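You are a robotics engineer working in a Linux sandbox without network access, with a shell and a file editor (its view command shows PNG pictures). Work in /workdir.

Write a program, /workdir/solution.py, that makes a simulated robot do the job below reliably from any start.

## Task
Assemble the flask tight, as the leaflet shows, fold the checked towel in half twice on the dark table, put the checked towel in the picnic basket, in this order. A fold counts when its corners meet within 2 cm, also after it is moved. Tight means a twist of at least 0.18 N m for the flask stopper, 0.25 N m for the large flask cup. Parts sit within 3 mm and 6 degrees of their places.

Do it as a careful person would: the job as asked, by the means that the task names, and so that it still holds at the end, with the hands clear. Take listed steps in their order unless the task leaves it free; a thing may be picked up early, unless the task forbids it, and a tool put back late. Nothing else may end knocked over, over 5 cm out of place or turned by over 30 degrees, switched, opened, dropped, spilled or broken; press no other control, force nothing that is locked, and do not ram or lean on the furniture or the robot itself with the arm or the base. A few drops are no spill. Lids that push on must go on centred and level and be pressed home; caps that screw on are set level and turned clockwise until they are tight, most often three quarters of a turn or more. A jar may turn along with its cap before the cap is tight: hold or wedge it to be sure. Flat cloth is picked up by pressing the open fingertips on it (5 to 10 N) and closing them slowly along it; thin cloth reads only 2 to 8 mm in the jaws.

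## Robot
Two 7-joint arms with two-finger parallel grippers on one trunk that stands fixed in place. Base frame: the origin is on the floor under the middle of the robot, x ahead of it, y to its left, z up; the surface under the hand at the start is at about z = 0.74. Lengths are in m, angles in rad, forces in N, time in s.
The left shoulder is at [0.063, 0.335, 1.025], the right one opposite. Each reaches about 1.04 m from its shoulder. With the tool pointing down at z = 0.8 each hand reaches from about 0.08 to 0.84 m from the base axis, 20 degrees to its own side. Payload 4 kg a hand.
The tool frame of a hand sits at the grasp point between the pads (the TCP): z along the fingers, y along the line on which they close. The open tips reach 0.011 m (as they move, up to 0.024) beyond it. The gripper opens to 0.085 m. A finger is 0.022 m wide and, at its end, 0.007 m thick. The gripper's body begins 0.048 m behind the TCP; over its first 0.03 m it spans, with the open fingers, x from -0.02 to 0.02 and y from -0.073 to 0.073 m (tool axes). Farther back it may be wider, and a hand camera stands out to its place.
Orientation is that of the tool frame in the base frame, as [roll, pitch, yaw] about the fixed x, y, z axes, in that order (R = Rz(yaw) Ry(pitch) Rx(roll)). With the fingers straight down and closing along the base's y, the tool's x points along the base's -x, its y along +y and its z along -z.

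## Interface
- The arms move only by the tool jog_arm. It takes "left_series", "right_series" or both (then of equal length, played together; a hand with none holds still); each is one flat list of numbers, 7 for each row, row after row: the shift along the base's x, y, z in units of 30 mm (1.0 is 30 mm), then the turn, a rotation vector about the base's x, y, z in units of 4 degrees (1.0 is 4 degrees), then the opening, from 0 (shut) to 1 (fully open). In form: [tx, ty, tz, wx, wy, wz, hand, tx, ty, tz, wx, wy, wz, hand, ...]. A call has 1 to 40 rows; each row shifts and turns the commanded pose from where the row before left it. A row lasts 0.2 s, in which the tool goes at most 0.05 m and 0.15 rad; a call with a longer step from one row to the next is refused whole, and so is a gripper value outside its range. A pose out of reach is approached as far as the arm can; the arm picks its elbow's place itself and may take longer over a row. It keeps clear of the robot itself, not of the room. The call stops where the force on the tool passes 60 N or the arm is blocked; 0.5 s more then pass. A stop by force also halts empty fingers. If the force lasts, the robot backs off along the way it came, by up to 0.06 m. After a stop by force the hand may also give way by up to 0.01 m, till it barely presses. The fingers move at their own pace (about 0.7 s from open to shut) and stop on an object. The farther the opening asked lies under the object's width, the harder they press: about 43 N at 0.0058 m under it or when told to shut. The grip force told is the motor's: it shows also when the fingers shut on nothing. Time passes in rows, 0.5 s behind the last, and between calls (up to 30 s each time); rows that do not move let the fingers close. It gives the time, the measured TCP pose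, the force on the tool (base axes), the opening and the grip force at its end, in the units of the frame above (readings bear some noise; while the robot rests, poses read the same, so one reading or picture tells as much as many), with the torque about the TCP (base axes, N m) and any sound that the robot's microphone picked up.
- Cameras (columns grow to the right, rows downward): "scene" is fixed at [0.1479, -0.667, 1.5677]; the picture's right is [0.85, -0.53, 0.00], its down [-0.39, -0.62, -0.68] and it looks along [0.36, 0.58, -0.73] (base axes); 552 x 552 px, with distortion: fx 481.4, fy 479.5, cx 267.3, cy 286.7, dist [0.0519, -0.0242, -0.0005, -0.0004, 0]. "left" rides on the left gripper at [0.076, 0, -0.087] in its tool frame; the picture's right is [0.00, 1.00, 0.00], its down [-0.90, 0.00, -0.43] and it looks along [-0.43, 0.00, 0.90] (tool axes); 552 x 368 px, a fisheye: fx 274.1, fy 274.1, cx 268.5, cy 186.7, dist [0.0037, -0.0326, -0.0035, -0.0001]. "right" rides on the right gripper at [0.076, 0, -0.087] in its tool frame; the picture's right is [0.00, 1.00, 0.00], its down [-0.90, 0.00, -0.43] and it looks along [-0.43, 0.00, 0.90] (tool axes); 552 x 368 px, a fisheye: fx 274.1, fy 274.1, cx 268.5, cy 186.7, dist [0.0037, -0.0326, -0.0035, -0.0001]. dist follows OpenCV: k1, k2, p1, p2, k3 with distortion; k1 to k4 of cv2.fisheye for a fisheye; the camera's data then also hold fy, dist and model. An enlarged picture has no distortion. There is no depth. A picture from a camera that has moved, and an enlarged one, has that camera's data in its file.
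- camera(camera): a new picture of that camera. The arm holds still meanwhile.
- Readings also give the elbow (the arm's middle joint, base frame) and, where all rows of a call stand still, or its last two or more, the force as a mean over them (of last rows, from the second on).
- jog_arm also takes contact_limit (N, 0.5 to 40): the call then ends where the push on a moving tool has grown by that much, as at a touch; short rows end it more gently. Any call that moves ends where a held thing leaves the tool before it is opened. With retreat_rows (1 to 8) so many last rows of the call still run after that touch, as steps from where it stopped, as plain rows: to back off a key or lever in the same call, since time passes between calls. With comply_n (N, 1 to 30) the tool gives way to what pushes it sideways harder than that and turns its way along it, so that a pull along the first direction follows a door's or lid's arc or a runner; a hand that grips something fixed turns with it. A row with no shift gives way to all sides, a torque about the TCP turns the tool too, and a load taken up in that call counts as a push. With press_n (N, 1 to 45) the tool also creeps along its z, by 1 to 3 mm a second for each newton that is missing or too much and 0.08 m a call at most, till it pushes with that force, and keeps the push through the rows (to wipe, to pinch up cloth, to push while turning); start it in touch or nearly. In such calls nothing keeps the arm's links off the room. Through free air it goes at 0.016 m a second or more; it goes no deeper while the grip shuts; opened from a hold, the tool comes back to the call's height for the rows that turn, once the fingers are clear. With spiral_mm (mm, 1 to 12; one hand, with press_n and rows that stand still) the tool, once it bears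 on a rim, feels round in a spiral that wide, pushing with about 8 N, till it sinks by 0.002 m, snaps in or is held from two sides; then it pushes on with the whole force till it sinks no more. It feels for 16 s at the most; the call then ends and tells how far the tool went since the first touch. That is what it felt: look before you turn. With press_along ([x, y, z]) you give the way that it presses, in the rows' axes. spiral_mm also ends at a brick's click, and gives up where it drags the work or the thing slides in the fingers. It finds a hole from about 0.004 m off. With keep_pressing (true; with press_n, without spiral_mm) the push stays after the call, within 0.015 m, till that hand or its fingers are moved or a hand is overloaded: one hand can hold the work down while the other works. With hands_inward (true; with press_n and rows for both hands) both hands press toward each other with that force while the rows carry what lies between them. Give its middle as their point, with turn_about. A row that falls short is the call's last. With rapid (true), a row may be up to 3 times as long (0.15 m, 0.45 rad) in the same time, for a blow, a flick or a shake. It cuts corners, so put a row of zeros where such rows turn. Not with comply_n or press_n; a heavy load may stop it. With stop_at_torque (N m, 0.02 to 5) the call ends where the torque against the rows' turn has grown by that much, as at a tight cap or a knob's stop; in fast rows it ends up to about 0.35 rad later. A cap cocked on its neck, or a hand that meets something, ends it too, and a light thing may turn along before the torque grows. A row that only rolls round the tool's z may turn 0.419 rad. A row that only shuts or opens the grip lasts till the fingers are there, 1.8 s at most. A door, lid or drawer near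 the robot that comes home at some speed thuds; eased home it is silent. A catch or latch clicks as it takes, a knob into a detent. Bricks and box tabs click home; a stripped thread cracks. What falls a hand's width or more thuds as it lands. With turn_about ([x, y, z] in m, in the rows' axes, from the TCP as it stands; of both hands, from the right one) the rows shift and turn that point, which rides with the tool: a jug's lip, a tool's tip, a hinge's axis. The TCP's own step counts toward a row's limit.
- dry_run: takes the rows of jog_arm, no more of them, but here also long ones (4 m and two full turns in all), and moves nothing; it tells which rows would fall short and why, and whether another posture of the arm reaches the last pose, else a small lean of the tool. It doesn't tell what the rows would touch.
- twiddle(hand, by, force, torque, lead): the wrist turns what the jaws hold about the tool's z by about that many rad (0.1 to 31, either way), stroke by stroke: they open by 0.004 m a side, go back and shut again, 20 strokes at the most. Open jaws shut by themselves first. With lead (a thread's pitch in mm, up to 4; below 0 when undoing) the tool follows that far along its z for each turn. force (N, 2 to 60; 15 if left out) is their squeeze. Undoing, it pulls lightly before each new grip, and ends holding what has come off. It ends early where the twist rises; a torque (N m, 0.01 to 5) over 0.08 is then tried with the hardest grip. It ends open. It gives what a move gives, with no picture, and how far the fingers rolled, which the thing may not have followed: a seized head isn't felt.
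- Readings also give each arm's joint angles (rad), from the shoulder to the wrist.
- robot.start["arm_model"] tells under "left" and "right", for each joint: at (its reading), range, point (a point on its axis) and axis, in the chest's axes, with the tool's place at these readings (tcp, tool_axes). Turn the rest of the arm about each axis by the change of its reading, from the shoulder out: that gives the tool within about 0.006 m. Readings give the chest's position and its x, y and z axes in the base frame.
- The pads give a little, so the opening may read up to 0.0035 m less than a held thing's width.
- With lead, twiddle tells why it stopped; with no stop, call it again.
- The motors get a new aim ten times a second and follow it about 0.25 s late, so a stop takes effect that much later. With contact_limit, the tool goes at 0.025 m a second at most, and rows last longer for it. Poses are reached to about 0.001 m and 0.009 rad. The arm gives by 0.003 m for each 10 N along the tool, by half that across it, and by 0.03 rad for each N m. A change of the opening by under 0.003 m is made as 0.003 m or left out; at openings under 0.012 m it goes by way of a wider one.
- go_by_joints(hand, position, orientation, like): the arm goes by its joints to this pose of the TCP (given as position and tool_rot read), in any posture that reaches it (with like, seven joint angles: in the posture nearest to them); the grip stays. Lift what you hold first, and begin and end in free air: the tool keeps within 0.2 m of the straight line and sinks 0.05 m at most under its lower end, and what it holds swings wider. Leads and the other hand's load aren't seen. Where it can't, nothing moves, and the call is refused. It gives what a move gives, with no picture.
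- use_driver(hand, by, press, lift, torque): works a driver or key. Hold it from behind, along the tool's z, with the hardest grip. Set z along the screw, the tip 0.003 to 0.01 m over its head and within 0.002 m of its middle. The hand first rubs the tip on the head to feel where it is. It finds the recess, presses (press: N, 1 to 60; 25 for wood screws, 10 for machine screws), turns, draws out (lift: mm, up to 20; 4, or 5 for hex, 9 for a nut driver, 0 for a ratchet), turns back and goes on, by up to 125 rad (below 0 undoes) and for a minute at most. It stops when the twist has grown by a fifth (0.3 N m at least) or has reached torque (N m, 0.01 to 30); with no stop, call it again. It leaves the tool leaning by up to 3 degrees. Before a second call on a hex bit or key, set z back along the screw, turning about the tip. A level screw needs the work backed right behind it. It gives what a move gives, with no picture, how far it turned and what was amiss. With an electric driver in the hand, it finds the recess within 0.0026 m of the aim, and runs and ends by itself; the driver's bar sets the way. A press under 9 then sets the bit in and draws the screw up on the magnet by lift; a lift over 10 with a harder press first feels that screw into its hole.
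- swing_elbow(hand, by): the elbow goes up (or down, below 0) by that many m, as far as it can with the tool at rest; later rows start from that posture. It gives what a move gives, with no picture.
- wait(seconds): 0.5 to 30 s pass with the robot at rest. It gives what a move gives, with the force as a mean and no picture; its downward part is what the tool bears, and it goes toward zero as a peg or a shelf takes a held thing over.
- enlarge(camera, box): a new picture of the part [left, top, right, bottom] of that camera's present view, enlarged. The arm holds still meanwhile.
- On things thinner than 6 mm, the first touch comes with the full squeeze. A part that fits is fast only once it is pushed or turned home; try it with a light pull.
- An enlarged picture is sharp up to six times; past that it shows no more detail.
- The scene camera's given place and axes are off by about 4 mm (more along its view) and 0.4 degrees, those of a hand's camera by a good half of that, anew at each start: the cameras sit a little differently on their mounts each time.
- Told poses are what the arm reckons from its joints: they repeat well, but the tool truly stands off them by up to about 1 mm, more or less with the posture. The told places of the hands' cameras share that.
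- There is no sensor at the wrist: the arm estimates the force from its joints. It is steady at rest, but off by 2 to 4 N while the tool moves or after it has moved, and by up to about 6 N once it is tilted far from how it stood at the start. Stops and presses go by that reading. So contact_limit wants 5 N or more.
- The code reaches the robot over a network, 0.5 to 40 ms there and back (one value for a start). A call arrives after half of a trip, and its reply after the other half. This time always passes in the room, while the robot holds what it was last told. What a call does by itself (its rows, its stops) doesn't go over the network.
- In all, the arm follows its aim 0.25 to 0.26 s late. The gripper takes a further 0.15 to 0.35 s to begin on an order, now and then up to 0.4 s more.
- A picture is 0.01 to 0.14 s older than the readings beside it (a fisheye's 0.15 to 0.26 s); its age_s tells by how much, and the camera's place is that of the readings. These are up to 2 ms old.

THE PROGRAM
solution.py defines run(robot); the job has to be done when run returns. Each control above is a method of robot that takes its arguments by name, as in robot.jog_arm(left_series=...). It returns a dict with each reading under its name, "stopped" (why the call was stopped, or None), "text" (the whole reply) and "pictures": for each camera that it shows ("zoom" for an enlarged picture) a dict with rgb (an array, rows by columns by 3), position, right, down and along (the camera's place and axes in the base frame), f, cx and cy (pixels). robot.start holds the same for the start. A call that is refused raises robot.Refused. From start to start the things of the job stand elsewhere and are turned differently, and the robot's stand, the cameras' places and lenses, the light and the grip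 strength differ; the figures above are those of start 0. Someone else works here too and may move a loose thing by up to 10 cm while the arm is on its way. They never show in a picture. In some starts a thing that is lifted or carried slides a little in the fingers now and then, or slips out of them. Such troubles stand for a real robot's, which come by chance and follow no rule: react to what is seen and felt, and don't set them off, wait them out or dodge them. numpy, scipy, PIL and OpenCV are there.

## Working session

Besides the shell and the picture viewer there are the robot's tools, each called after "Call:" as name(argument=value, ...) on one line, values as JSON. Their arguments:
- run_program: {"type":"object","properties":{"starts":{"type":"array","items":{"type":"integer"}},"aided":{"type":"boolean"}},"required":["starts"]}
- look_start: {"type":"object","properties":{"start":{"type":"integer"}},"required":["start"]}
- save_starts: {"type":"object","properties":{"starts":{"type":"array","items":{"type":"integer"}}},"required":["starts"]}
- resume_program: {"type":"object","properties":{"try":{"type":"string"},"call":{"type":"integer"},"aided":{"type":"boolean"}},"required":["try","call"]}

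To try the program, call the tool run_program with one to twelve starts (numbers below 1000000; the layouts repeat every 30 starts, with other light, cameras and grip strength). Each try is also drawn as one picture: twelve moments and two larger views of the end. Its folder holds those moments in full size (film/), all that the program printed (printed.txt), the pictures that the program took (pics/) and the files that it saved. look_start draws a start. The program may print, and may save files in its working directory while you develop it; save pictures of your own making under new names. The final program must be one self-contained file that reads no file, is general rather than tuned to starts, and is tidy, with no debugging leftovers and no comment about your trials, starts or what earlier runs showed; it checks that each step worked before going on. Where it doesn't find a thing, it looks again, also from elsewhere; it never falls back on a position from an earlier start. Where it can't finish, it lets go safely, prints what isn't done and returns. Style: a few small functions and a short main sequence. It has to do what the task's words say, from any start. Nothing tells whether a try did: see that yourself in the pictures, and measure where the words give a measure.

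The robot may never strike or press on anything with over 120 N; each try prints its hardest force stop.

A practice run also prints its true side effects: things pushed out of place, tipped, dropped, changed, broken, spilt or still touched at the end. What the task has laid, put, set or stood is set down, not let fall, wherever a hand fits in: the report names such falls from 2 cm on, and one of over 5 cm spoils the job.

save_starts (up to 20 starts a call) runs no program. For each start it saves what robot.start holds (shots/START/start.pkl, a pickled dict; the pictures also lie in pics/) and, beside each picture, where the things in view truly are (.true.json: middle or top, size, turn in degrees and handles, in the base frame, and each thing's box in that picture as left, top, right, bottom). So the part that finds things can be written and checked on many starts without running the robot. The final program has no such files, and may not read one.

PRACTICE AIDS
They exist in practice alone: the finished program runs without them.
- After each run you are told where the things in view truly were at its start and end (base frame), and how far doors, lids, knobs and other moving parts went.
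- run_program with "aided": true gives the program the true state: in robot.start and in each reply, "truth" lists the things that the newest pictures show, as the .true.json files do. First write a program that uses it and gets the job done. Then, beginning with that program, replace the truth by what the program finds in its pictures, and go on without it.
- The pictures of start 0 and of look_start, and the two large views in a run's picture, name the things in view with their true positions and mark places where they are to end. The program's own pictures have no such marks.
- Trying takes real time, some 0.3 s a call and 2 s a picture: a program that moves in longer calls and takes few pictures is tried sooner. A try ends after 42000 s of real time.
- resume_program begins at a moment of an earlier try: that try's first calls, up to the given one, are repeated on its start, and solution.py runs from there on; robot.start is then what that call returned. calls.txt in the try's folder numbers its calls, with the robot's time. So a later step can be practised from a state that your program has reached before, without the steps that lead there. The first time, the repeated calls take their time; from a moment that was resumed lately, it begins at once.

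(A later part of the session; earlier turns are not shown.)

View /workdir/runs/059_start3/peek.png

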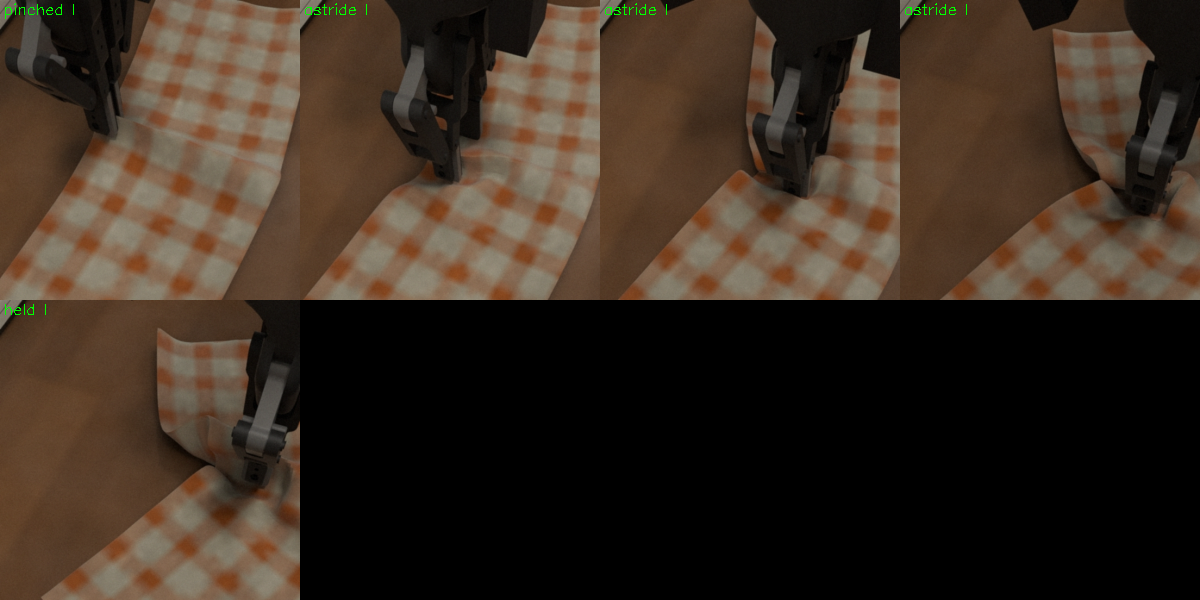

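```bash
cd /workdir && wc -l src/*.py dev/cloth.py dev/dbg.py && cat src/a_core.py
```

```text
  252 src/a_core.py
  236 src/b_see.py
  208 src/c_table.py
  446 src/d_flask.py
  317 src/e_cloth.py
  185 src/f_towel.py
   85 src/g_main.py
   98 dev/cloth.py
   21 dev/dbg.py
 1848 total
"""Assemble the tea flask, fold the checked towel twice and lay it in the picnic basket."""
from collections import namedtuple

import cv2
import numpy as np
from scipy import ndimage, optimize
from scipy.spatial.transform import Rotation

TABLE = 0.74                                # height of the table top
JAWS = 0.085                                # widest opening
LENS = np.array([0.076, 0.0, -0.087])       # hand camera in the tool frame
PALM = 0.047                                # from the TCP back to the gripper's body
UPPER, FORE = 0.421, 0.314                  # lengths of upper arm and forearm
UP = np.array([0.0, 0.0, 1.0])
FLIP = np.diag([1.0, -1.0, -1.0])


class Failure(Exception):
    """A step could not be done."""


class Mishap(Failure):
    """A step went wrong, but is worth another try."""


# ---------------------------------------------------------------- geometry

def at(xy, height):
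    """The point that lies so high above the table."""
    return np.array([xy[0], xy[1], TABLE + height])


def heading(angle):
    return np.array([np.cos(angle), np.sin(angle)])


def bearing(vector):
    return np.arctan2(vector[1], vector[0])


def wrap(angle):
    return (angle + np.pi) % (2 * np.pi) - np.pi


def length(vector):
    return np.linalg.norm(vector, axis=-1)


def tool_axes(attitude):
    """Tool frame for (yaw, pitch, roll). At zero it points down with its camera on the +x side;
    pitch swings the fingertips toward the camera's side, roll swings them to the left of it."""
    yaw, pitch, roll = attitude
    return Rotation.from_euler("ZYX", [yaw, -pitch, roll]).as_matrix() @ FLIP


def tip_reach(width):
    """How far the fingertips stand beyond the TCP at this opening."""
    return np.sqrt(0.0575 ** 2 - (width / 2 - 0.0052) ** 2) - 0.0333


# ---------------------------------------------------------------- arms

class Arm:
    """One arm with its gripper and camera; both arms share one dict of readings."""

    def __init__(self, robot, side, readings):
        self.robot, self.side, self.readings = robot, side, readings
        self.winding = -1 if side == "left" else 1
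        self.shoulder = np.array([0.06, -0.33 * self.winding, 1.025])
        self.width = min(self.opening, JAWS)
        self.lens_error = np.zeros(3)
        self.load = self.wood = None
        self.lens = self.picture()
        self.lens_axes = {name: self.axes.T @ self.lens[name] for name in ("right", "down", "along")}
        self.resync()

    def read(self, name):
        return np.array(self.readings[f"{self.side}_{name}"])

    @property
    def position(self):
        return self.read("position")

    @property
    def axes(self):
        return Rotation.from_euler("xyz", self.read("tool_rot")).as_matrix()

    @property
    def opening(self):
        return float(self.read("opening"))

    def call(self, control, **arguments):
        reply = getattr(self.robot, control)(**arguments)
        self.readings.update(reply)
        return reply

    def resync(self):
        """Take the measured pose as the commanded one, with the yaw wound as the last joint is."""
        yaw, pitch, roll = Rotation.from_matrix(self.axes @ FLIP).as_euler("ZYX")
        wrist = self.position - 0.31 * self.axes[:, 2]
        wound = bearing(wrist - self.read("elbow")) + self.winding * self.read("joint angles")[6]
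        self.aim = self.position
        self.attitude = np.array([wound + wrap(yaw - wound), -pitch, roll])

    def posture(self, position, attitude, margin=0.0):
        """The joint angles for a pose with the elbow straight up, or None if it is too near or too far."""
        axes = tool_axes(attitude)
        span = position - 0.31 * axes[:, 2] - self.shoulder
        reach = length(span)
        if not 0.245 + margin < reach < 0.735 - margin:
            return None
        lean = np.arccos(span[2] / reach) - np.arccos((reach ** 2 + UPPER ** 2 - FORE ** 2) / (2 * UPPER * reach))
        bend = np.arccos((reach ** 2 - UPPER ** 2 - FORE ** 2) / (2 * UPPER * FORE))
        forearm = Rotation.from_euler("ZY", [bearing(span), lean + bend])
        roll, flex, spin = (forearm.inv() * Rotation.from_matrix(axes @ np.diag([-1, -1, 1]))).as_euler("ZYZ")
        if abs(roll) > np.pi / 2:
            roll, flex, spin = wrap(roll + np.pi), -flex, wrap(spin + np.pi)
        return np.array([bearing(span) * self.winding, lean, 0, bend, -roll * self.winding, flex, -spin * self.winding])

    def reaches(self, position, attitude, margin=0.015):
        """Whether the arm gets to this pose with some play left in its joints."""
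        joints = self.posture(position, attitude, margin)
        return joints is not None and abs(joints[5]) < 1.95 and abs(attitude[0] - joints[0] * self.winding) < 2.7

    def swing(self, position, attitude):
        """Go by the joints to a pose in free air, or just above it, ending with the elbow up; True if that worked."""
        for goal in (position + rise * UP for rise in (0, 0.02, 0.04) if self.reaches(position + rise * UP, attitude, 0)):
            try:
                reply = self.call("go_by_joints", hand=self.side, position=goal.tolist(), like=self.posture(goal, attitude).tolist(),
                                  orientation=Rotation.from_matrix(tool_axes(attitude)).as_euler("xyz").tolist())
            except self.robot.Refused:
                log("swing refused", goal, attitude)
                continue
            self.aim, self.attitude = goal, np.array(attitude)
            if reply["stopped"]:
                self.resync()
            return not reply["stopped"]
        return False

    def rows(self, poses, widths=None):
        """Rows of jog_arm that lead through these (position, attitude) poses."""
        rows, here, axes = [], self.aim, tool_axes(self.attitude)
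        for (position, attitude), width in zip(poses, widths or [self.width] * len(poses)):
            turned = tool_axes(attitude)
            turn = Rotation.from_matrix(turned @ axes.T).as_rotvec(degrees=True)
            rows += [*(position - here) / 0.03, *turn / 4, width / JAWS]
            here, axes = position, turned
        return [float(value) for value in rows]

    def line(self, position=None, attitude=None, step=0.04, count=None, start=None):
        """Evenly spaced poses from the present (or the given) pose to another."""
        here, held = start or (self.aim, self.attitude)
        position = here if position is None else np.asarray(position, float)
        attitude = held if attitude is None else np.asarray(attitude, float)
        count = count or int(max(length(position - here) / step, np.abs(attitude - held).sum() / 0.14)) + 1
        return [(here + (position - here) * k / count, held + (attitude - held) * k / count)
                for k in range(1, count + 1)]

    def go(self, position=None, attitude=None, step=0.04, pause=0, **options):
        poses = self.line(position, attitude, step)
        return play({self: poses + poses[-1:] * pause}, **options)

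    def grip(self, width):
        self.width = float(np.clip(width, 0, JAWS))
        return self.go()

    def settle(self, position, attitude):
        """Go to a pose and trim away what the joints' friction leaves over."""
        self.go(position, attitude, pause=1)
        for _ in range(4):
            miss = position - self.position
            lean = Rotation.from_matrix(tool_axes(attitude) @ self.axes.T).as_rotvec()
            if length(miss[:2]) < 0.0004 and length(lean[:2]) < 0.005:
                break
            row = [*0.7 * miss / 0.03, *0.5 * np.degrees(lean) / 4, self.width / JAWS]
            self.call("jog_arm", **{f"{self.side}_series": [float(value) for value in row]})

    def picture(self):
        return self.call("camera", camera=self.side)["pictures"][self.side]

    def close_up(self, centre, radius):
        """An enlarged picture of the level disc around this point."""
        camera = dict(self.lens, position=self.position + self.axes @ LENS,
                      **{name: self.axes @ axis for name, axis in self.lens_axes.items()})
        outline = project(camera, centre + radius * SPOKES)
        box = np.clip([outline.min(0), outline.max(0)], 0, camera["rgb"].shape[1::-1]).ravel()
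        return self.call("enlarge", camera=self.side, box=[int(v) for v in box])["pictures"]["zoom"]


def play(paths, **options):
    """Move one arm or both through their poses; True if all of them were reached."""
    count = max(map(len, paths.values()))
    paths = {arm: poses + poses[-1:] * (count - len(poses)) for arm, poses in paths.items()}
    for first in range(0, count, 40):
        part = {arm: poses[first:first + 40] for arm, poses in paths.items()}
        series = {f"{arm.side}_series": arm.rows(poses) for arm, poses in part.items()}
        reply = next(iter(paths)).call("jog_arm", **series, **options)
        arrived = not reply["stopped"] and "out of reach" not in reply["text"]
        for arm, poses in part.items():
            arm.aim, arm.attitude = poses[-1]
            if not arrived or "press_n" in options:
                arm.resync()
        if not arrived:
            return False
    return True


# ---------------------------------------------------------------- pictures

SPOKES = np.array([[*heading(angle), 0] for angle in np.linspace(0, 2 * np.pi, 72, endpoint=False)])


def project(camera, points):
    """Pixel (column, row) of base-frame points."""
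    offset = np.asarray(points) - camera["position"]
    x, y, z = (offset @ camera[name] for name in ("right", "down", "along"))
    if camera.get("model") == "fisheye":
        off_axis = np.hypot(x, y) + 1e-9
        angle = np.arctan2(off_axis, z)
        scale = angle * np.polyval([*camera["dist"][::-1], 1], angle ** 2) / off_axis
    else:
        scale = 1 / np.maximum(z, 1e-6)
    return np.stack([camera["cx"] + camera["f"] * x * scale,
                     camera["cy"] + camera.get("fy", camera["f"]) * y * scale], -1)


def sample(camera, points, image=None):
    """What the picture (or an image of the same view) shows at a 2-d array of points."""
    image = camera["rgb"] if image is None else image
    pixels = project(camera, points).astype(np.float32)
    return cv2.remap(image.astype(np.float32), pixels, None, cv2.INTER_LINEAR, borderMode=cv2.BORDER_REPLICATE)


def rim_contrast(camera, centre, radii):
    """For each radius, how strongly the colour changes across that circle, all the way round."""
    polar = np.sqrt(sample(camera, centre + SPOKES[:, None] * radii[:, None]))
    return length(np.gradient(cv2.GaussianBlur(polar, (7, 1), 1.3), axis=1).mean(0))


def fit_rims(camera, guess, rims, span=0.006):
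    """Centre of the level concentric rims near the guess, and how clear they are."""
    def contrast(shift, pitch):
        radii = np.arange(min(rims) - 0.0012, max(rims) + 0.0012, pitch)
        profile = rim_contrast(camera, guess + np.append(shift, 0) / 1000, radii)
        return sum(profile[np.abs(radii - rim) < 0.0007].max() for rim in rims)

    steps = np.arange(-span, span + 1e-6, 0.001) * 1000
    rough = max((np.array([x, y]) for x in steps for y in steps), key=lambda shift: contrast(shift, 0.0004))
    simplex = rough + [[0, 0], [0.5, 0], [0, 0.5]]
    best = optimize.minimize(lambda shift: -contrast(shift, 0.0001), rough, method="Nelder-Mead",
                             options={"initial_simplex": simplex, "xatol": 0.02, "fatol": 1e-3})
    return guess + np.append(best.x, 0) / 1000, -best.fun
```

```bash
cd /workdir && cat src/e_cloth.py
```

```text
# ---------------------------------------------------------------- seeing the towel

LONG, SHORT = 0.43, 0.313                   # the towel's sides
CHECK = 0.0391                              # the period of its checks
Zone = namedtuple("Zone", "far y")          # where the towel is worked on: its far limit and its middle


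def look_down(arms, table, zone):
    """Pictures from both hands, high over the near and the far part of the zone, so that no glare is in all."""
    for arm in arms:
        arm.width = JAWS
    follow({arm: [(draw_in(arm, at(arm.aim, max(arm.aim[2] - TABLE, 0.2)), arm.attitude), arm.attitude)]
            for arm in arms}, step=0.045)
    views = []
    for ahead, pitch in ((0.08, 0.4), (0.25, 0)):
        attitude = np.array([0, pitch, 0])
        follow({arm: [(lens_over(at((table.front + ahead, zone.y - 0.17 * arm.winding), 0), attitude, 0.42), attitude)]
                for arm in arms}, step=0.045, pause=3)
        views += [arm.picture() for arm in arms]
    for arm in arms:
        if elbow_astray(arm):
            log("elbow reset", arm.side, arm.read("joint angles"))
            arm.swing(arm.aim, arm.attitude)
    return views


def local_mean(values, cells, blur):
    """Around each cell of a grid, the mean of the values in the chosen cells."""
    return ndimage.gaussian_filter(values * cells, blur) / (ndimage.gaussian_filter(1.0 * cells, blur) + 1e-9)


def checked_cells(light, red, blue, allowed):
    """The largest patch of cells that lie between cream squares in most of these level views."""
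    seen = ~light.mask
    paler = ndimage.gaussian_filter(red.data, (0, 7, 7)) - ndimage.gaussian_filter(red.data, (0, 1, 1))
    cream = ((red < -0.15) & (paler > 0.04) & (red + blue < 0.03) & (light > -1.1)).filled(False) & allowed
    checked = [morph(morph(squares, cv2.MORPH_OPEN, 1), cv2.MORPH_CLOSE, 11) for squares in cream]
    pieces = blobs(morph(np.sum(checked & seen, 0) > 0.55 * seen.sum(0), cv2.MORPH_OPEN, 2))
    if not pieces or pieces[0].sum() < 1000:
        raise Mishap("the towel is not to be seen")
    return ndimage.binary_fill_holes(pieces[0])


def towel_cells(light, red, blue, on_table):
    """The checked cells and all up to the rim round them, in a blend of tones that evens out checks and glare."""
    wicker = morph(np.ma.median(red + blue, 0).filled(0) < -0.25, cv2.MORPH_OPEN, 5)
    foreign = morph(wicker, cv2.MORPH_DILATE, 2) | light.mask.all(0)
    core = checked_cells(light, red, blue, on_table & ~foreign)
    outside = foreign | ~morph(core, cv2.MORPH_DILATE, 18)
    blend = cv2.GaussianBlur(np.ma.median(light - 1.3 * blue - 0.5 * red, 0).filled(-1), (0, 0), 0.7)
    wood = local_mean(blend, on_table & ~foreign & ~morph(core, cv2.MORPH_DILATE, 11), 12)
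    bright = blend > np.maximum(wood + 0.2, (wood + local_mean(blend, core, 12)) / 2)
    inside = blobs(morph(core | bright & ~outside, cv2.MORPH_ERODE, 1))[0]
    image = cv2.merge([np.uint8(np.clip(100 + 120 * blend, 0, 255))] * 3)
    cells = cv2.watershed(image, np.int32(np.where(inside, 2, outside))) == 2
    return ndimage.binary_fill_holes(blobs(morph(morph(cells, cv2.MORPH_CLOSE, 2), cv2.MORPH_OPEN, 1))[0])


class Outline:
    """The towel as seen from above: the cells that it covers, and which way its checks run."""

    def __init__(self, views, table, zone):
        self.grid = grid = Grid((table.front - 0.04, zone.y - 0.62), (table.front + 0.46, zone.y + 0.45), 0.002)
        points = grid.level(0.003)
        x = grid.xy[..., 0]
        seen = np.array([in_view(view, points) for view in views]) & (x > table.front - 0.02) & (x < zone.far)
        layers = [tones(cv2.blur(sample(view, points), (2, 2)), wood_colour(view)) for view in views]
        light, red, blue = (np.ma.array(tone, mask=~seen) for tone in np.moveaxis(layers, -1, 0))
        self.mask = towel_cells(light, red, blue, x > table.front + 0.008)
        self.handy = (x > table.front + 0.03) & (x < zone.far - 0.05) & (table.grid.lookup(table.to_clutter, grid.xy) > 0.035)
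        self.area = self.mask.sum() * grid.pitch ** 2
        self.depth = (ndimage.distance_transform_edt(self.mask) - ndimage.distance_transform_edt(~self.mask)) * grid.pitch
        checks = red.mean(0).filled(0)
        checks = (checks - checks[self.mask].mean()) * self.mask
        waves = {angle: np.exp(2j * np.pi / CHECK * grid.xy @ heading(angle)) for angle in np.arange(12) * np.pi / 12}
        self.grain = sum(np.exp(4j * angle) * np.abs(ndimage.gaussian_filter(checks * wave, 10)) ** 2
                         for angle, wave in waves.items())
        self.clear = 0.3 * np.percentile(np.abs(self.grain[self.mask]), 90)
        cells = cv2.findNonZero(self.mask.astype(np.uint8))
        self.vertices = grid.places(cv2.approxPolyDP(cv2.convexHull(cells), 4, True))
        box = grid.places(cv2.boxPoints(cv2.minAreaRect(cells)))
        self.centre = box.mean(0)
        self.ahead = max(box - np.roll(box, 1, 0), key=lambda side: side[0] / length(side))
        self.ahead /= length(self.ahead)
        self.left = heading(bearing(self.ahead) + np.pi / 2)
        self.size = np.ptp(box @ np.transpose([self.ahead, self.left]), axis=0)

    def edge(self, start, direction):
        """Where a ray from this place leaves the towel."""
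        across = np.multiply.outer(np.linspace(-0.02, 0.02, 11), heading(bearing(direction) + np.pi / 2))
        rays = start + across[:, None] + np.multiply.outer(np.arange(0.0005, 0.3, 0.001), direction)
        return start + direction * 0.001 * np.median((self.grid.lookup(self.depth, rays) > 0).sum(1))

    def inside(self, xy, inset):
        """The place nearest to this one that lies so far inside the towel, and where a hand can pinch it."""
        places = self.grid.xy[(self.depth >= min(inset, self.depth.max())) & self.handy]
        if not len(places):
            raise Failure("the towel hangs off the table")
        return places[np.argmin(length(places - xy))]

    def along_checks(self, places, angle):
        """From 1 where clear checks run at this angle, over 0 where they are blurred, to -1 where they cross it."""
        grain = self.grid.lookup(self.grain, places)
        return np.mean(np.cos(np.angle(grain) - 4 * angle) * np.minimum(np.abs(grain) / self.clear, 1))

    def corner_likeness(self, vertex):
        """How much a vertex looks like one of the towel's own corners, from 0 to 1."""
        offsets = self.grid.xy[self.mask] - vertex
        offsets = offsets[(length(offsets) < 0.07) & (length(offsets) > 0.025)]
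        spread = len(offsets) * self.grid.pitch ** 2 / (0.07 ** 2 - 0.025 ** 2) * 2
        inward = bearing(offsets.sum(0))
        squareness = 1 - abs(spread - 1.62) / 0.7
        return max(squareness, 0) * max(self.along_checks(vertex + 0.05 * heading(inward), inward + np.pi / 4), 0)

    def hem_likeness(self, first, second):
        """How much the line between two vertices looks like a long hem, by its length, course, checks and ends."""
        span, angle, line = length(second - first), bearing(second - first), np.linspace(first, second, 13)[2:-2]
        astray = np.mean(np.abs(self.grid.lookup(self.depth, line)))
        beside = line + 0.025 * self.inward(first, second)
        hem = max(self.along_checks(beside, angle), 0) * max(1 - astray / 0.025, 0)
        ends = [self.corner_likeness(vertex) for vertex in (first, second)]
        short = min(ends) * (abs(span - SHORT) < 0.02)
        return hem * (1.6 * min(span / LONG, 1) - 2 * short) + 0.8 * sum(ends) - abs(span - LONG) / 0.25

    def inward(self, first, second):
        """The direction from the line between two vertices into the towel."""
        across = heading(bearing(second - first) + np.pi / 2)
        return across if across @ (self.centre - first) > 0 else -across

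    def corner_gap(self, side):
        """How far the cloth stays from the place where its near edge and its left (1) or right (-1) edge meet."""
        outward = -self.ahead, side * self.left
        cells = self.grid.xy[self.mask]
        inner = cells[np.argmax(cells @ sum(outward))] - 0.045 * sum(outward)
        return -float(self.grid.lookup(self.depth, sum(self.edge(inner, direction) for direction in outward) - inner))


def see_towel(arms, table, zone):
    views = look_down(arms, table, zone)
    outline = Outline(views, table, zone)
    record(arms, views, table, zone, outline)
    return outline


# ---------------------------------------------------------------- handling cloth

BITE = 0.05                                 # how much cloth a pinch gathers
ABREAST = -np.pi / 2                        # bearing from the left hand to the right one when they are side by side
TILTS = sorted(((pitch, roll) for pitch in np.arange(-0.9, 1, 0.1) for roll in np.arange(-0.9, 1, 0.1)),
               key=lambda tilt: np.hypot(*tilt))[:250]


def tips_of(arm):
    return arm.position + tip_reach(arm.width) * arm.axes[:, 2]


def stance(arm, table, tips, yaw, pitch=0, roll=0):
    """The pose that puts the shut fingertips at this point, as near to this attitude as can be, or None."""
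    for turn in (0, 0.3, -0.3, 0.7, -0.7, 1.2, -1.2):
        for tilt in TILTS:
            attitude = np.array([yaw + turn, pitch + tilt[0], roll + tilt[1]])
            position = tips + 0.011 * abs(np.sin(attitude[1])) * UP - tip_reach(0) * tool_axes(attitude)[:, 2]
            if (arm.reaches(position, attitude) and arm.posture(position, attitude)[5] > 0.2
                    and hand_room(table, [(position, attitude)], BITE) > 0.003):
                return position, attitude
    return None


def follow(routes, step=0.03, pause=0, **options):
    """Lead the arms through their poses in step with each other; True if they got to the end."""
    paths = {arm: [(arm.aim, arm.attitude)] for arm in routes}
    for goals in zip(*routes.values()):
        if any(goal is None for goal in goals):
            raise Mishap("the towel is out of reach")
        count = max(len(arm.line(*goal, step, start=paths[arm][-1])) for arm, goal in zip(routes, goals))
        for arm, goal in zip(routes, goals):
            paths[arm] += arm.line(*goal, count=count, start=paths[arm][-1])
    return play({arm: poses[1:] + poses[-1:] * pause for arm, poses in paths.items()}, **options)


def lift(arms, height, **options):
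    return follow({arm: [(arm.aim + height * UP, arm.attitude)] for arm in arms}, **options)


def arms_gap(poses):
    """The least distance between the middle lines of the two forearms and hands in these poses."""
    lines = []
    for arm, (position, attitude) in poses.items():
        along = tool_axes(attitude)[:, 2]
        wrist, lean = position - 0.31 * along, arm.posture(position, attitude)[1]
        elbow = arm.shoulder + UPPER * np.append(np.sin(lean) * heading(bearing(wrist - arm.shoulder)), np.cos(lean))
        lines.append(np.vstack([np.linspace(elbow, wrist, 9), np.linspace(wrist, position - 0.1 * along, 6)]))
    return length(lines[0][:, None] - lines[1]).min()


def holding(arms, least=0.0015):
    return [arm for arm in arms if arm.width == 0 and arm.opening > least]


def gather(poses, bite):
    """Press the open fingertips on the cloth, close them along it and lift it a little."""
    for arm in poses:
        if arm.width == 0:
            arm.go(poses[arm][0] + 0.004 * UP)
        arm.width = bite
    follow({arm: [(position + height * UP, attitude) for height in (0.03, 0.008)]
            for arm, (position, attitude) in poses.items()}, pause=2)
    widths = [bite] * 5 + [*np.arange(bite - 0.006, 0.002, -0.006), 0, 0, 0]
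    rows = [float(value) for width in widths for value in (0, 0, 0, 0, 0, 0, width / JAWS)]
    next(iter(poses)).call("jog_arm", **{f"{arm.side}_series": rows for arm in poses},
                           press_n=V.get("press", 9), press_along=[0, 0, -1])
    for arm in poses:
        arm.width = 0
        arm.resync()
    lift(poses, 0.004, pause=2)
    for arm in poses:
        if arm.read("finger_force") < 20:       # stalled against the table's friction: give the order anew
            arm.grip(0.0035)
            arm.grip(0)
    lift(poses, 0.016, step=0.015, pause=1)
    st(poses, "lifted %d" % (1000 * bite))


def approach(poses):
    """Bring the hands over their poses, each from its own side."""
    if any(pose is None for pose in poses.values()):
        raise Mishap("the towel is out of reach")
    for arm in poses:
        arm.width = BITE
    if not follow({arm: [(draw_in(arm, position + [0, -0.07 * arm.winding, 0.17], attitude), attitude),
                         (position + 0.06 * UP, attitude)] for arm, (position, attitude) in poses.items()}, step=0.045):
        raise Mishap("the hands were stopped on their way to the towel")


def pinch(poses, bite=BITE, least=0.0015):
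    """Pinch the cloth under the hands; one that gets less than it should tries a wider bite."""
    for wider in (0, 0.005, 0.012, 0.02):
        gather({arm: pose for arm, pose in poses.items() if not holding([arm], least)}, bite + wider)
        if len(holding(poses, least)) == len(poses):
            return
    release(list(poses))
    raise Mishap("the fingers did not get the towel")


def release(arms, width=0.022):
    if not arms:
        return
    for arm in arms:
        arm.width = width
    lift(arms, 0)
    follow({arm: [(arm.aim - 0.07 * arm.axes[:, 2], arm.attitude)] for arm in arms}, step=0.02)


class Carrier:
    """Two hands that hold the towel between them and turn with it."""

    def __init__(self, arms, table):
        self.arms, self.table, self.pitches = arms, table, [0, 0]
        self.yaws = [arm.attitude[0] - self.axis for arm in arms]
        self.span = self.distance

    @property
    def middle(self):
        return np.mean([tips_of(arm)[:2] for arm in self.arms], 0)

    @property
    def distance(self):
        return length(tips_of(self.arms[1]) - tips_of(self.arms[0]))

    @property
    def axis(self):
        return ABREAST + wrap(bearing(tips_of(self.arms[1]) - tips_of(self.arms[0])) - ABREAST)

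    def go(self, stations, roll=0, **options):
        """Lead the hands through (middle, height, axis) stations; True if they got to the end."""
        return follow({arm: [stance(arm, self.table, at(middle + side * self.span * heading(axis), height),
                                    yaw + axis, pitch, roll) for middle, height, axis in stations]
                       for arm, side, yaw, pitch in zip(self.arms, (-0.5, 0.5), self.yaws, self.pitches)}, **options)

    def carry(self, stations, **options):
        if not self.go(stations, **options) or len(holding(self.arms)) < 2:
            raise Mishap("the towel did not follow both hands")

    def stretch(self, zone):
        """Lift the towel over the zone and draw the hands apart till it is taut."""
        over = np.array([self.table.front + 0.13, zone.y])
        self.span -= 0.01
        if self.span < SHORT:
            self.pitches = [arm.attitude[1] for arm in self.arms]
        self.carry([(self.middle, 0.2, (self.axis + ABREAST) / 2), (over, 0.38, ABREAST)], step=0.04)
        self.span = 0.53
        self.go([(over, 0.38, ABREAST)], contact_limit=5)
        self.span = self.distance - 0.008
        st(self.arms, f"taut {self.span:.3f}")

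    def lay(self, y, hang, end, height=0.004):
        """Let the towel hang before the table and draw it up over the edge, which smooths it, as far as x = end."""
        front = self.table.front
        stations = [(np.array([x, y]), z, ABREAST) for x, z in (
            (front - 0.045, hang + 0.02), (front - 0.04, 0.45 * hang), (front + 0.06, 0.06),
            (end - 0.03, height + 0.02), (end, height))]
        self.carry(stations[:1], pause=4)
        if V.get("watch"): rel(self.arms, "before edge"); log("    ", [a.attitude for a in self.arms], [tips_of(a) for a in self.arms]); peek_scene(self.arms[0], "edge", at(self.middle, 0.1), 0.2)
        self.carry(stations[1:])


def trail(arm, other, table, zone):
    """Lay the towel out with one hand, from that arm's side of the zone to the other."""
    rest(other, table)
    x = table.front + 0.16
    stations = [(tips_of(arm), 0.25)] + [((x, zone.y + arm.winding * y), z) for y, z in
                                         ((-0.2, 0.46), (-0.1, 0.4), (0.17, 0.06), (0.24, 0.015))]
    follow({arm: [stance(arm, table, at(xy, z), bearing(xy[:2] - arm.shoulder[:2])) for xy, z in stations]}, step=0.04)
    release([arm])
    rest(arm, table)
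```

```bash
cd /workdir && cat src/f_towel.py src/g_main.py
```

```text
# ---------------------------------------------------------------- spreading, folding and packing the towel

DEPTH = 0.061                               # how far inside its hems a stack is scooped


def lies_flat(outline):
    """Whether the towel lies open with clean near corners; the far hem may be turned back."""
    ahead, left = outline.ahead, outline.left
    hem = outline.edge(outline.centre, -ahead)
    widths = [length(outline.edge(hem + depth * ahead, left) - outline.edge(hem + depth * ahead, -left))
              for depth in (0.04, 0.13, 0.21)]
    depths = [length(outline.edge(outline.centre + out * left, ahead) - outline.edge(outline.centre + out * left, -ahead))
              for out in (-0.18, 0, 0.18)]
    log("    widths", np.round(widths, 3), "depths", np.round(depths, 3), [round(1000 * outline.corner_gap(side)) for side in (1, -1)])
    return (all(abs(width - LONG) < 0.012 for width in widths) and all(0.255 < depth < SHORT + 0.012 for depth in depths)
            and all(outline.corner_gap(side) < 0.011 for side in (1, -1)))


def hem_poses(arms, table, outline, first, second):
    """Poses in which the hands pinch the towel at two vertices, the left one's first; None if they can't.
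    Jaws that close across a hem crease it, so they close along whatever may be a short hem if they can."""
    axis, inward = ABREAST + wrap(bearing(second - first) - ABREAST), outline.inward(first, second)
    places = [outline.inside(vertex + 0.006 * inward, 0.015) for vertex in (first, second)]
    across, along = (axis, axis + np.pi), (axis + np.pi / 2,) * 2
    for yaws, pitch in ((across if length(second - first) > SHORT + 0.035 else along, 0), (across, 0.35)):
        poses = {arm: stance(arm, table, at(xy, 0), yaw, pitch) for arm, xy, yaw in zip(arms, places, yaws)}
        if (all(pose is not None and length(pose[1][1:]) < 0.55 for pose in poses.values())
                and length(places[1] - places[0]) > 0.18 and arms_gap(poses) > 0.17):
            return poses
    return None


def best_poses(arms, table, outline, luck):
    """Poses for both hands at the ends of a long hem, or what comes nearest to that; None if there are none."""
    def merit(first, second):
        aslant = abs(wrap(bearing(second - first) - ABREAST))
        return outline.hem_likeness(first, second) - 2 * (first[0] + second[0]) - 0.1 * aslant + luck()

    pairs = [(first, second) for first in outline.vertices for second in outline.vertices
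             if length(first - second) > 0.2 and first[1] - second[1] > -0.2 * length(first - second)]
    pairs.sort(key=lambda pair: -merit(*pair))
    return next(filter(None, (hem_poses(arms, table, outline, *pair) for pair in pairs[:12])), None)


def spread_once(arms, table, zone, outline, luck):
    """Lay the towel out anew with both hands or, if it is too small a heap for that, pinch it with one."""
    poses = best_poses(arms, table, outline, luck)
    if poses is None:
        tip = max(outline.vertices, key=lambda vertex: outline.corner_likeness(vertex) + luck())
        xy = outline.inside(tip, 0.02)
        arm, other = sorted(arms, key=lambda arm: length(xy - arm.shoulder[:2]))
        rest(other, table)
        poses = {arm: stance(arm, table, at(xy, 0), bearing(xy - arm.shoulder[:2]))}
    mark([pose[0] for pose in poses.values() if pose])
    approach(poses)
    pinch(poses)
    if len(poses) == 2:
        carrier = Carrier(arms, table)
        carrier.stretch(zone)
        carrier.lay(zone.y, SHORT, zone.far - 0.035)
        release(arms)


def shed(arms, table, zone):
    """If a hand still holds the towel, lay it out with that hand; end with both hands open."""
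    keeper = holding(arms)[-1:]
    release([arm for arm in arms if arm not in keeper and arm.width == 0], BITE)
    for arm in keeper:
        trail(arm, arms[arms[0] is arm], table, zone)


def spread_out(arms, table, zone):
    """Lay the towel out again and again till it lies flat; returns its outline then."""
    dice = np.random.default_rng(0)
    for done in range(12):
        try:
            outline = see_towel(arms, table, zone)
            if lies_flat(outline):
                return outline
            spread_once(arms, table, zone, outline, lambda: 0.04 * done * dice.normal())
        except Mishap as mishap:
            print(f"{mishap}; trying again")
            log("MISHAP", mishap)
        shed(arms, table, zone)
    raise Failure("the towel would not lie flat")


def fold_lengthwise(arms, table, zone, outline):
    """Pinch both ends of the long middle line, so that the halves hang together, and lay them down."""
    poses = {}
    for arm, side in zip(arms, (outline.left, -outline.left)):
        middle = outline.edge(outline.centre + 0.17 * side, -outline.ahead) + SHORT / 2 * outline.ahead
        poses[arm] = stance(arm, table, at(outline.edge(middle, side) - 0.014 * side, 0), bearing(-side))
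    approach(poses)
    pinch(poses, 0.041)
    carrier = Carrier(arms, table)
    carrier.carry([(carrier.middle, SHORT / 2 + 0.01, carrier.axis)])
    carrier.lay(zone.y, SHORT / 2, np.clip(0.56, table.front + 0.215, zone.far - 0.07), 0.012)
    release(arms)


def stroke(arm, table, anchor, outward, side, widths, tilts):
    """Press down and work the jaws so that the inner finger stays at the anchor and the other slides."""
    poses = []
    for width, tilt in zip(widths, tilts):
        attitude = np.array([wrap(bearing(outward) + side * np.pi / 2), 0, side * tilt])
        inner_tip = tool_axes(attitude) @ [0, -side * width / 2, tip_reach(width)]
        poses.append((at(anchor, 0.01) - inner_tip, attitude))
    if not all(arm.reaches(*pose, 0.003) for pose in poses):
        raise Mishap("the towel is out of reach")
    arm.width = widths[0]
    follow({arm: [(poses[0][0] + height * UP, poses[0][1]) for height in (0.04, 0.015, 0)]}, pause=2)
    rows = arm.rows(poses[:1] * 5 + poses + poses[-1:] * 2, [widths[0]] * 5 + [*widths] + [widths[-1]] * 2)
    arm.call("jog_arm", **{f"{arm.side}_series": rows}, press_n=6, press_along=[0, 0, -1])
    arm.width = widths[-1]
    arm.resync()
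    st([arm], "stroked")


def scoop(arm, table, edge, outward, layers, side):
    """Take a stack by its hems: one finger stays just over it, the other slides along the table and pushes them up."""
    widths = np.append(np.arange(DEPTH + 0.012, 0.002, -0.004), 0)
    tilts = np.arcsin((0.0011 * layers + 0.0006) / (np.maximum(widths, 0.002 * layers) + 0.007))
    yaw = wrap(bearing(outward) + side * np.pi / 2)
    approach({arm: stance(arm, table, at(edge - DEPTH / 2 * outward, 0), yaw)})
    stroke(arm, table, edge - DEPTH * outward, outward, side, widths, tilts)
    return yaw


def fold_across(arms, table, zone, outline):
    """Lift the strip by its short middle line, turn it in the air and lay it with its corners toward the robot."""
    far, near = arms
    ahead, pitches, yaw = outline.ahead, (-0.1, V.get("pitch", 0.5)), bearing(outline.ahead)
    middle = np.mean([outline.edge(outline.centre + 0.04 * ahead, end) for end in (outline.left, -outline.left)], 0)
    fold, hems = outline.edge(middle, ahead) - 0.014 * ahead, outline.edge(middle, -ahead)
    poses = {far: stance(far, table, at(fold, 0), yaw, pitches[0]),
             near: stance(near, table, at(hems - 0.02 * ahead, 0.03), yaw, pitches[1])}
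    approach(poses)
    pinch({far: poses[far]}, 0.046, 0.003)
    follow({far: [stance(far, table, at(fold + out * ahead, height), yaw, pitches[0])
                  for out, height in ((0, 0.1), (0.018, 0.035))]}, step=0.02)
    near.width = 0.07
    follow({near: [stance(near, table, at(hems + inset * ahead, height), yaw, pitches[1])
                   for inset, height in ((0.02, 0.075), (0.038, V.get("low", 0.024)))]}, step=0.02, pause=1)
    peek(near, "astride", r=0.07); rel(arms, "astride"); log("     centre", middle, ahead, [a.attitude for a in arms])
    for again in range(V.get("again", 2), -1, -1):
        near.grip(0)
        st(arms, "clamped")
        if near.opening < 0.0042 or not again:
            break
        near.grip(0.04)
        peek(near, "reopened", r=0.07)
    carrier = Carrier(arms, table)
    carrier.pitches = pitches[0], 0.33
    carrier.carry([(carrier.middle, LONG / 2 + 0.01, axis) for axis in (carrier.axis, ABREAST)], step=0.025, pause=4)
    rel(arms, "turned"); st(arms, "hang"); log("     F", [a.read("ft_force") for a in arms], carrier.span)
    V["watch"] = True
    carrier.lay(zone.y, LONG / 2, table.front + 0.235, 0.008)
    V["watch"] = False
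    release(arms)


def basket_way(arm, table, basket):
    """Poses that draw the hanging towel over the basket's near rim and along its floor."""
    centre, angle = basket
    return [stance(arm, table, at(centre + along * heading(angle), height), angle - np.pi / 2, 0, -roll)
            for along, height, roll in ((-0.175, 0.27, 0), (-0.175, 0.2, 0), (-0.12, 0.18, 0), (-0.03, 0.11, 0.1),
                                        (0.025, 0.05, 0.3), (0.05, 0.02, 0.4))]


def pack(arms, table, outline, basket):
    """Take the folded towel by the middle of its open end and lay it in the basket."""
    left, right = arms
    rest(left, table)
    yaw = scoop(right, table, outline.edge(outline.centre, -outline.ahead), -outline.ahead, 4, -1)
    tips = tips_of(right)[:2]
    follow({right: [stance(right, table, at(tips + back * outline.ahead, height), yaw)
                    for back, height in ((0.005, 0.04), (0.06, 0.14), (0.13, 0.21), (0.13, 0.27))]}, pause=2)
    rel([right], "lifted")
    way = basket_way(right, table, basket)
    follow({right: way[:2]}, pause=2)
    follow({right: way[2:]}, step=0.02)
    release([right], 0.03)


# ---------------------------------------------------------------- the job

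def basket_cells(table, basket, outset=0.0):
    centre, angle = basket
    along, across = np.moveaxis((table.grid.xy - centre) @ np.transpose([heading(angle), heading(angle + np.pi / 2)]), -1, 0)
    return (np.abs(along) < BASKET[0] / 2 + outset) & (np.abs(across) < BASKET[1] / 2 + outset)


def towel_zone(table, basket):
    """The stretch between the basket and the things on the left; the towel is struck from the clutter."""
    x, y = np.moveaxis(table.grid.xy, -1, 0)
    table.set_clutter(table.clutter & (y > basket[0][1] + 0.6) | basket_cells(table, basket))
    left = y[table.clutter & ~table.tall & (y > basket[0][1] + 0.6) & (x < table.front + 0.33)].min(initial=9)
    middle = max(basket[0][1] + 0.385, min(0, left - 0.3))
    return Zone(min(table.front + 0.367, x[table.tall & (np.abs(y - middle) < 0.3)].min(initial=9) - 0.004), middle)


def park_flask(arms, table, zone):
    """Stand the flask well away from the zone, unless it is there already."""
    def distance(xy):
        return np.hypot(np.maximum(xy[..., 0] - zone.far, 0), np.maximum(xy[..., 1] - zone.y - 0.25, 0)).clip(0, 0.22)

    flask = table.things[FLASK.name]
    if flask.tilt != 0 or distance(flask.xy) < 0.22:
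        spots = table.spots(FLASK.name, flask.xy, 0)
        spots = spots[spots[:, 1] > zone.y]
        move(arms, table, FLASK.name, spots[np.argsort(-distance(spots), kind="stable")])


def prepare_towel_work(arms, flask):
    """Survey the table anew and make room on it; returns (table, zone, basket)."""
    for _ in range(3):
        views = survey(arms)
        table, basket = Table(views), find_basket(views)
        pickle.dump(views, open("survey2.pkl", "wb"))
        if basket:
            table.parts[FLASK.name], table.things[FLASK.name] = flask.part, flask
            table.wipe(flask.xy, FLASK.radius)
            zone = towel_zone(table, basket)
            log("zone", zone, table.front, table.back, basket, "true", true_table(V["layout"])[1], LAYOUTS[V["layout"]]["table"], LAYOUTS[V["layout"]]["basket"])
            for arm in arms:
                rest(arm, table)
            persist(arms, table, park_flask, zone)
            log("parked", table.things[FLASK.name].xy, arms[0].readings["clock"])
            for arm in arms:
                rest(arm, table)
            return table, zone, basket
    raise Failure("the basket is nowhere to be seen")


def do_job(arms, done):
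    get_ready(arms)
    views = survey(arms)
    pickle.dump(views, open("survey.pkl", "wb"))
    table = Table(views)
    assemble(arms, table, views)
    done()
    for arm in arms:
        rest(arm, table)
    table, zone, basket = prepare_towel_work(arms, table.things[FLASK.name])
    outline = spread_out(arms, table, zone)
    fold_lengthwise(arms, table, zone, outline)
    outline = see_towel(arms, table, zone); gaps(arms[0])
    fold_across(arms, table, zone, outline)
    outline = see_towel(arms, table, zone); gaps(arms[0])
    done()
    table.set_clutter(table.clutter & ~basket_cells(table, basket, 0.01))
    pack(arms, table, outline, basket)
    rest(arms[1], table)
    gaps(arms[0]); peek_scene(arms[0], "end", at(basket[0], 0), 0.2)
    done()


def run(robot):
    readings = dict(robot.start)
    arms = Arm(robot, "left", readings), Arm(robot, "right", readings)
    to_do = ["assemble the flask", "fold the towel twice", "put the towel in the basket"]
    begin(arms)
    try:
        do_job(arms, lambda: to_do.pop(0))
    except (Failure, robot.Refused) as failure:
        print(f"Not done: {', '.join(to_do)} ({failure}).")
        log("FAILED", failure); show(arms[0], "end"); show(arms[1], "end")
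```

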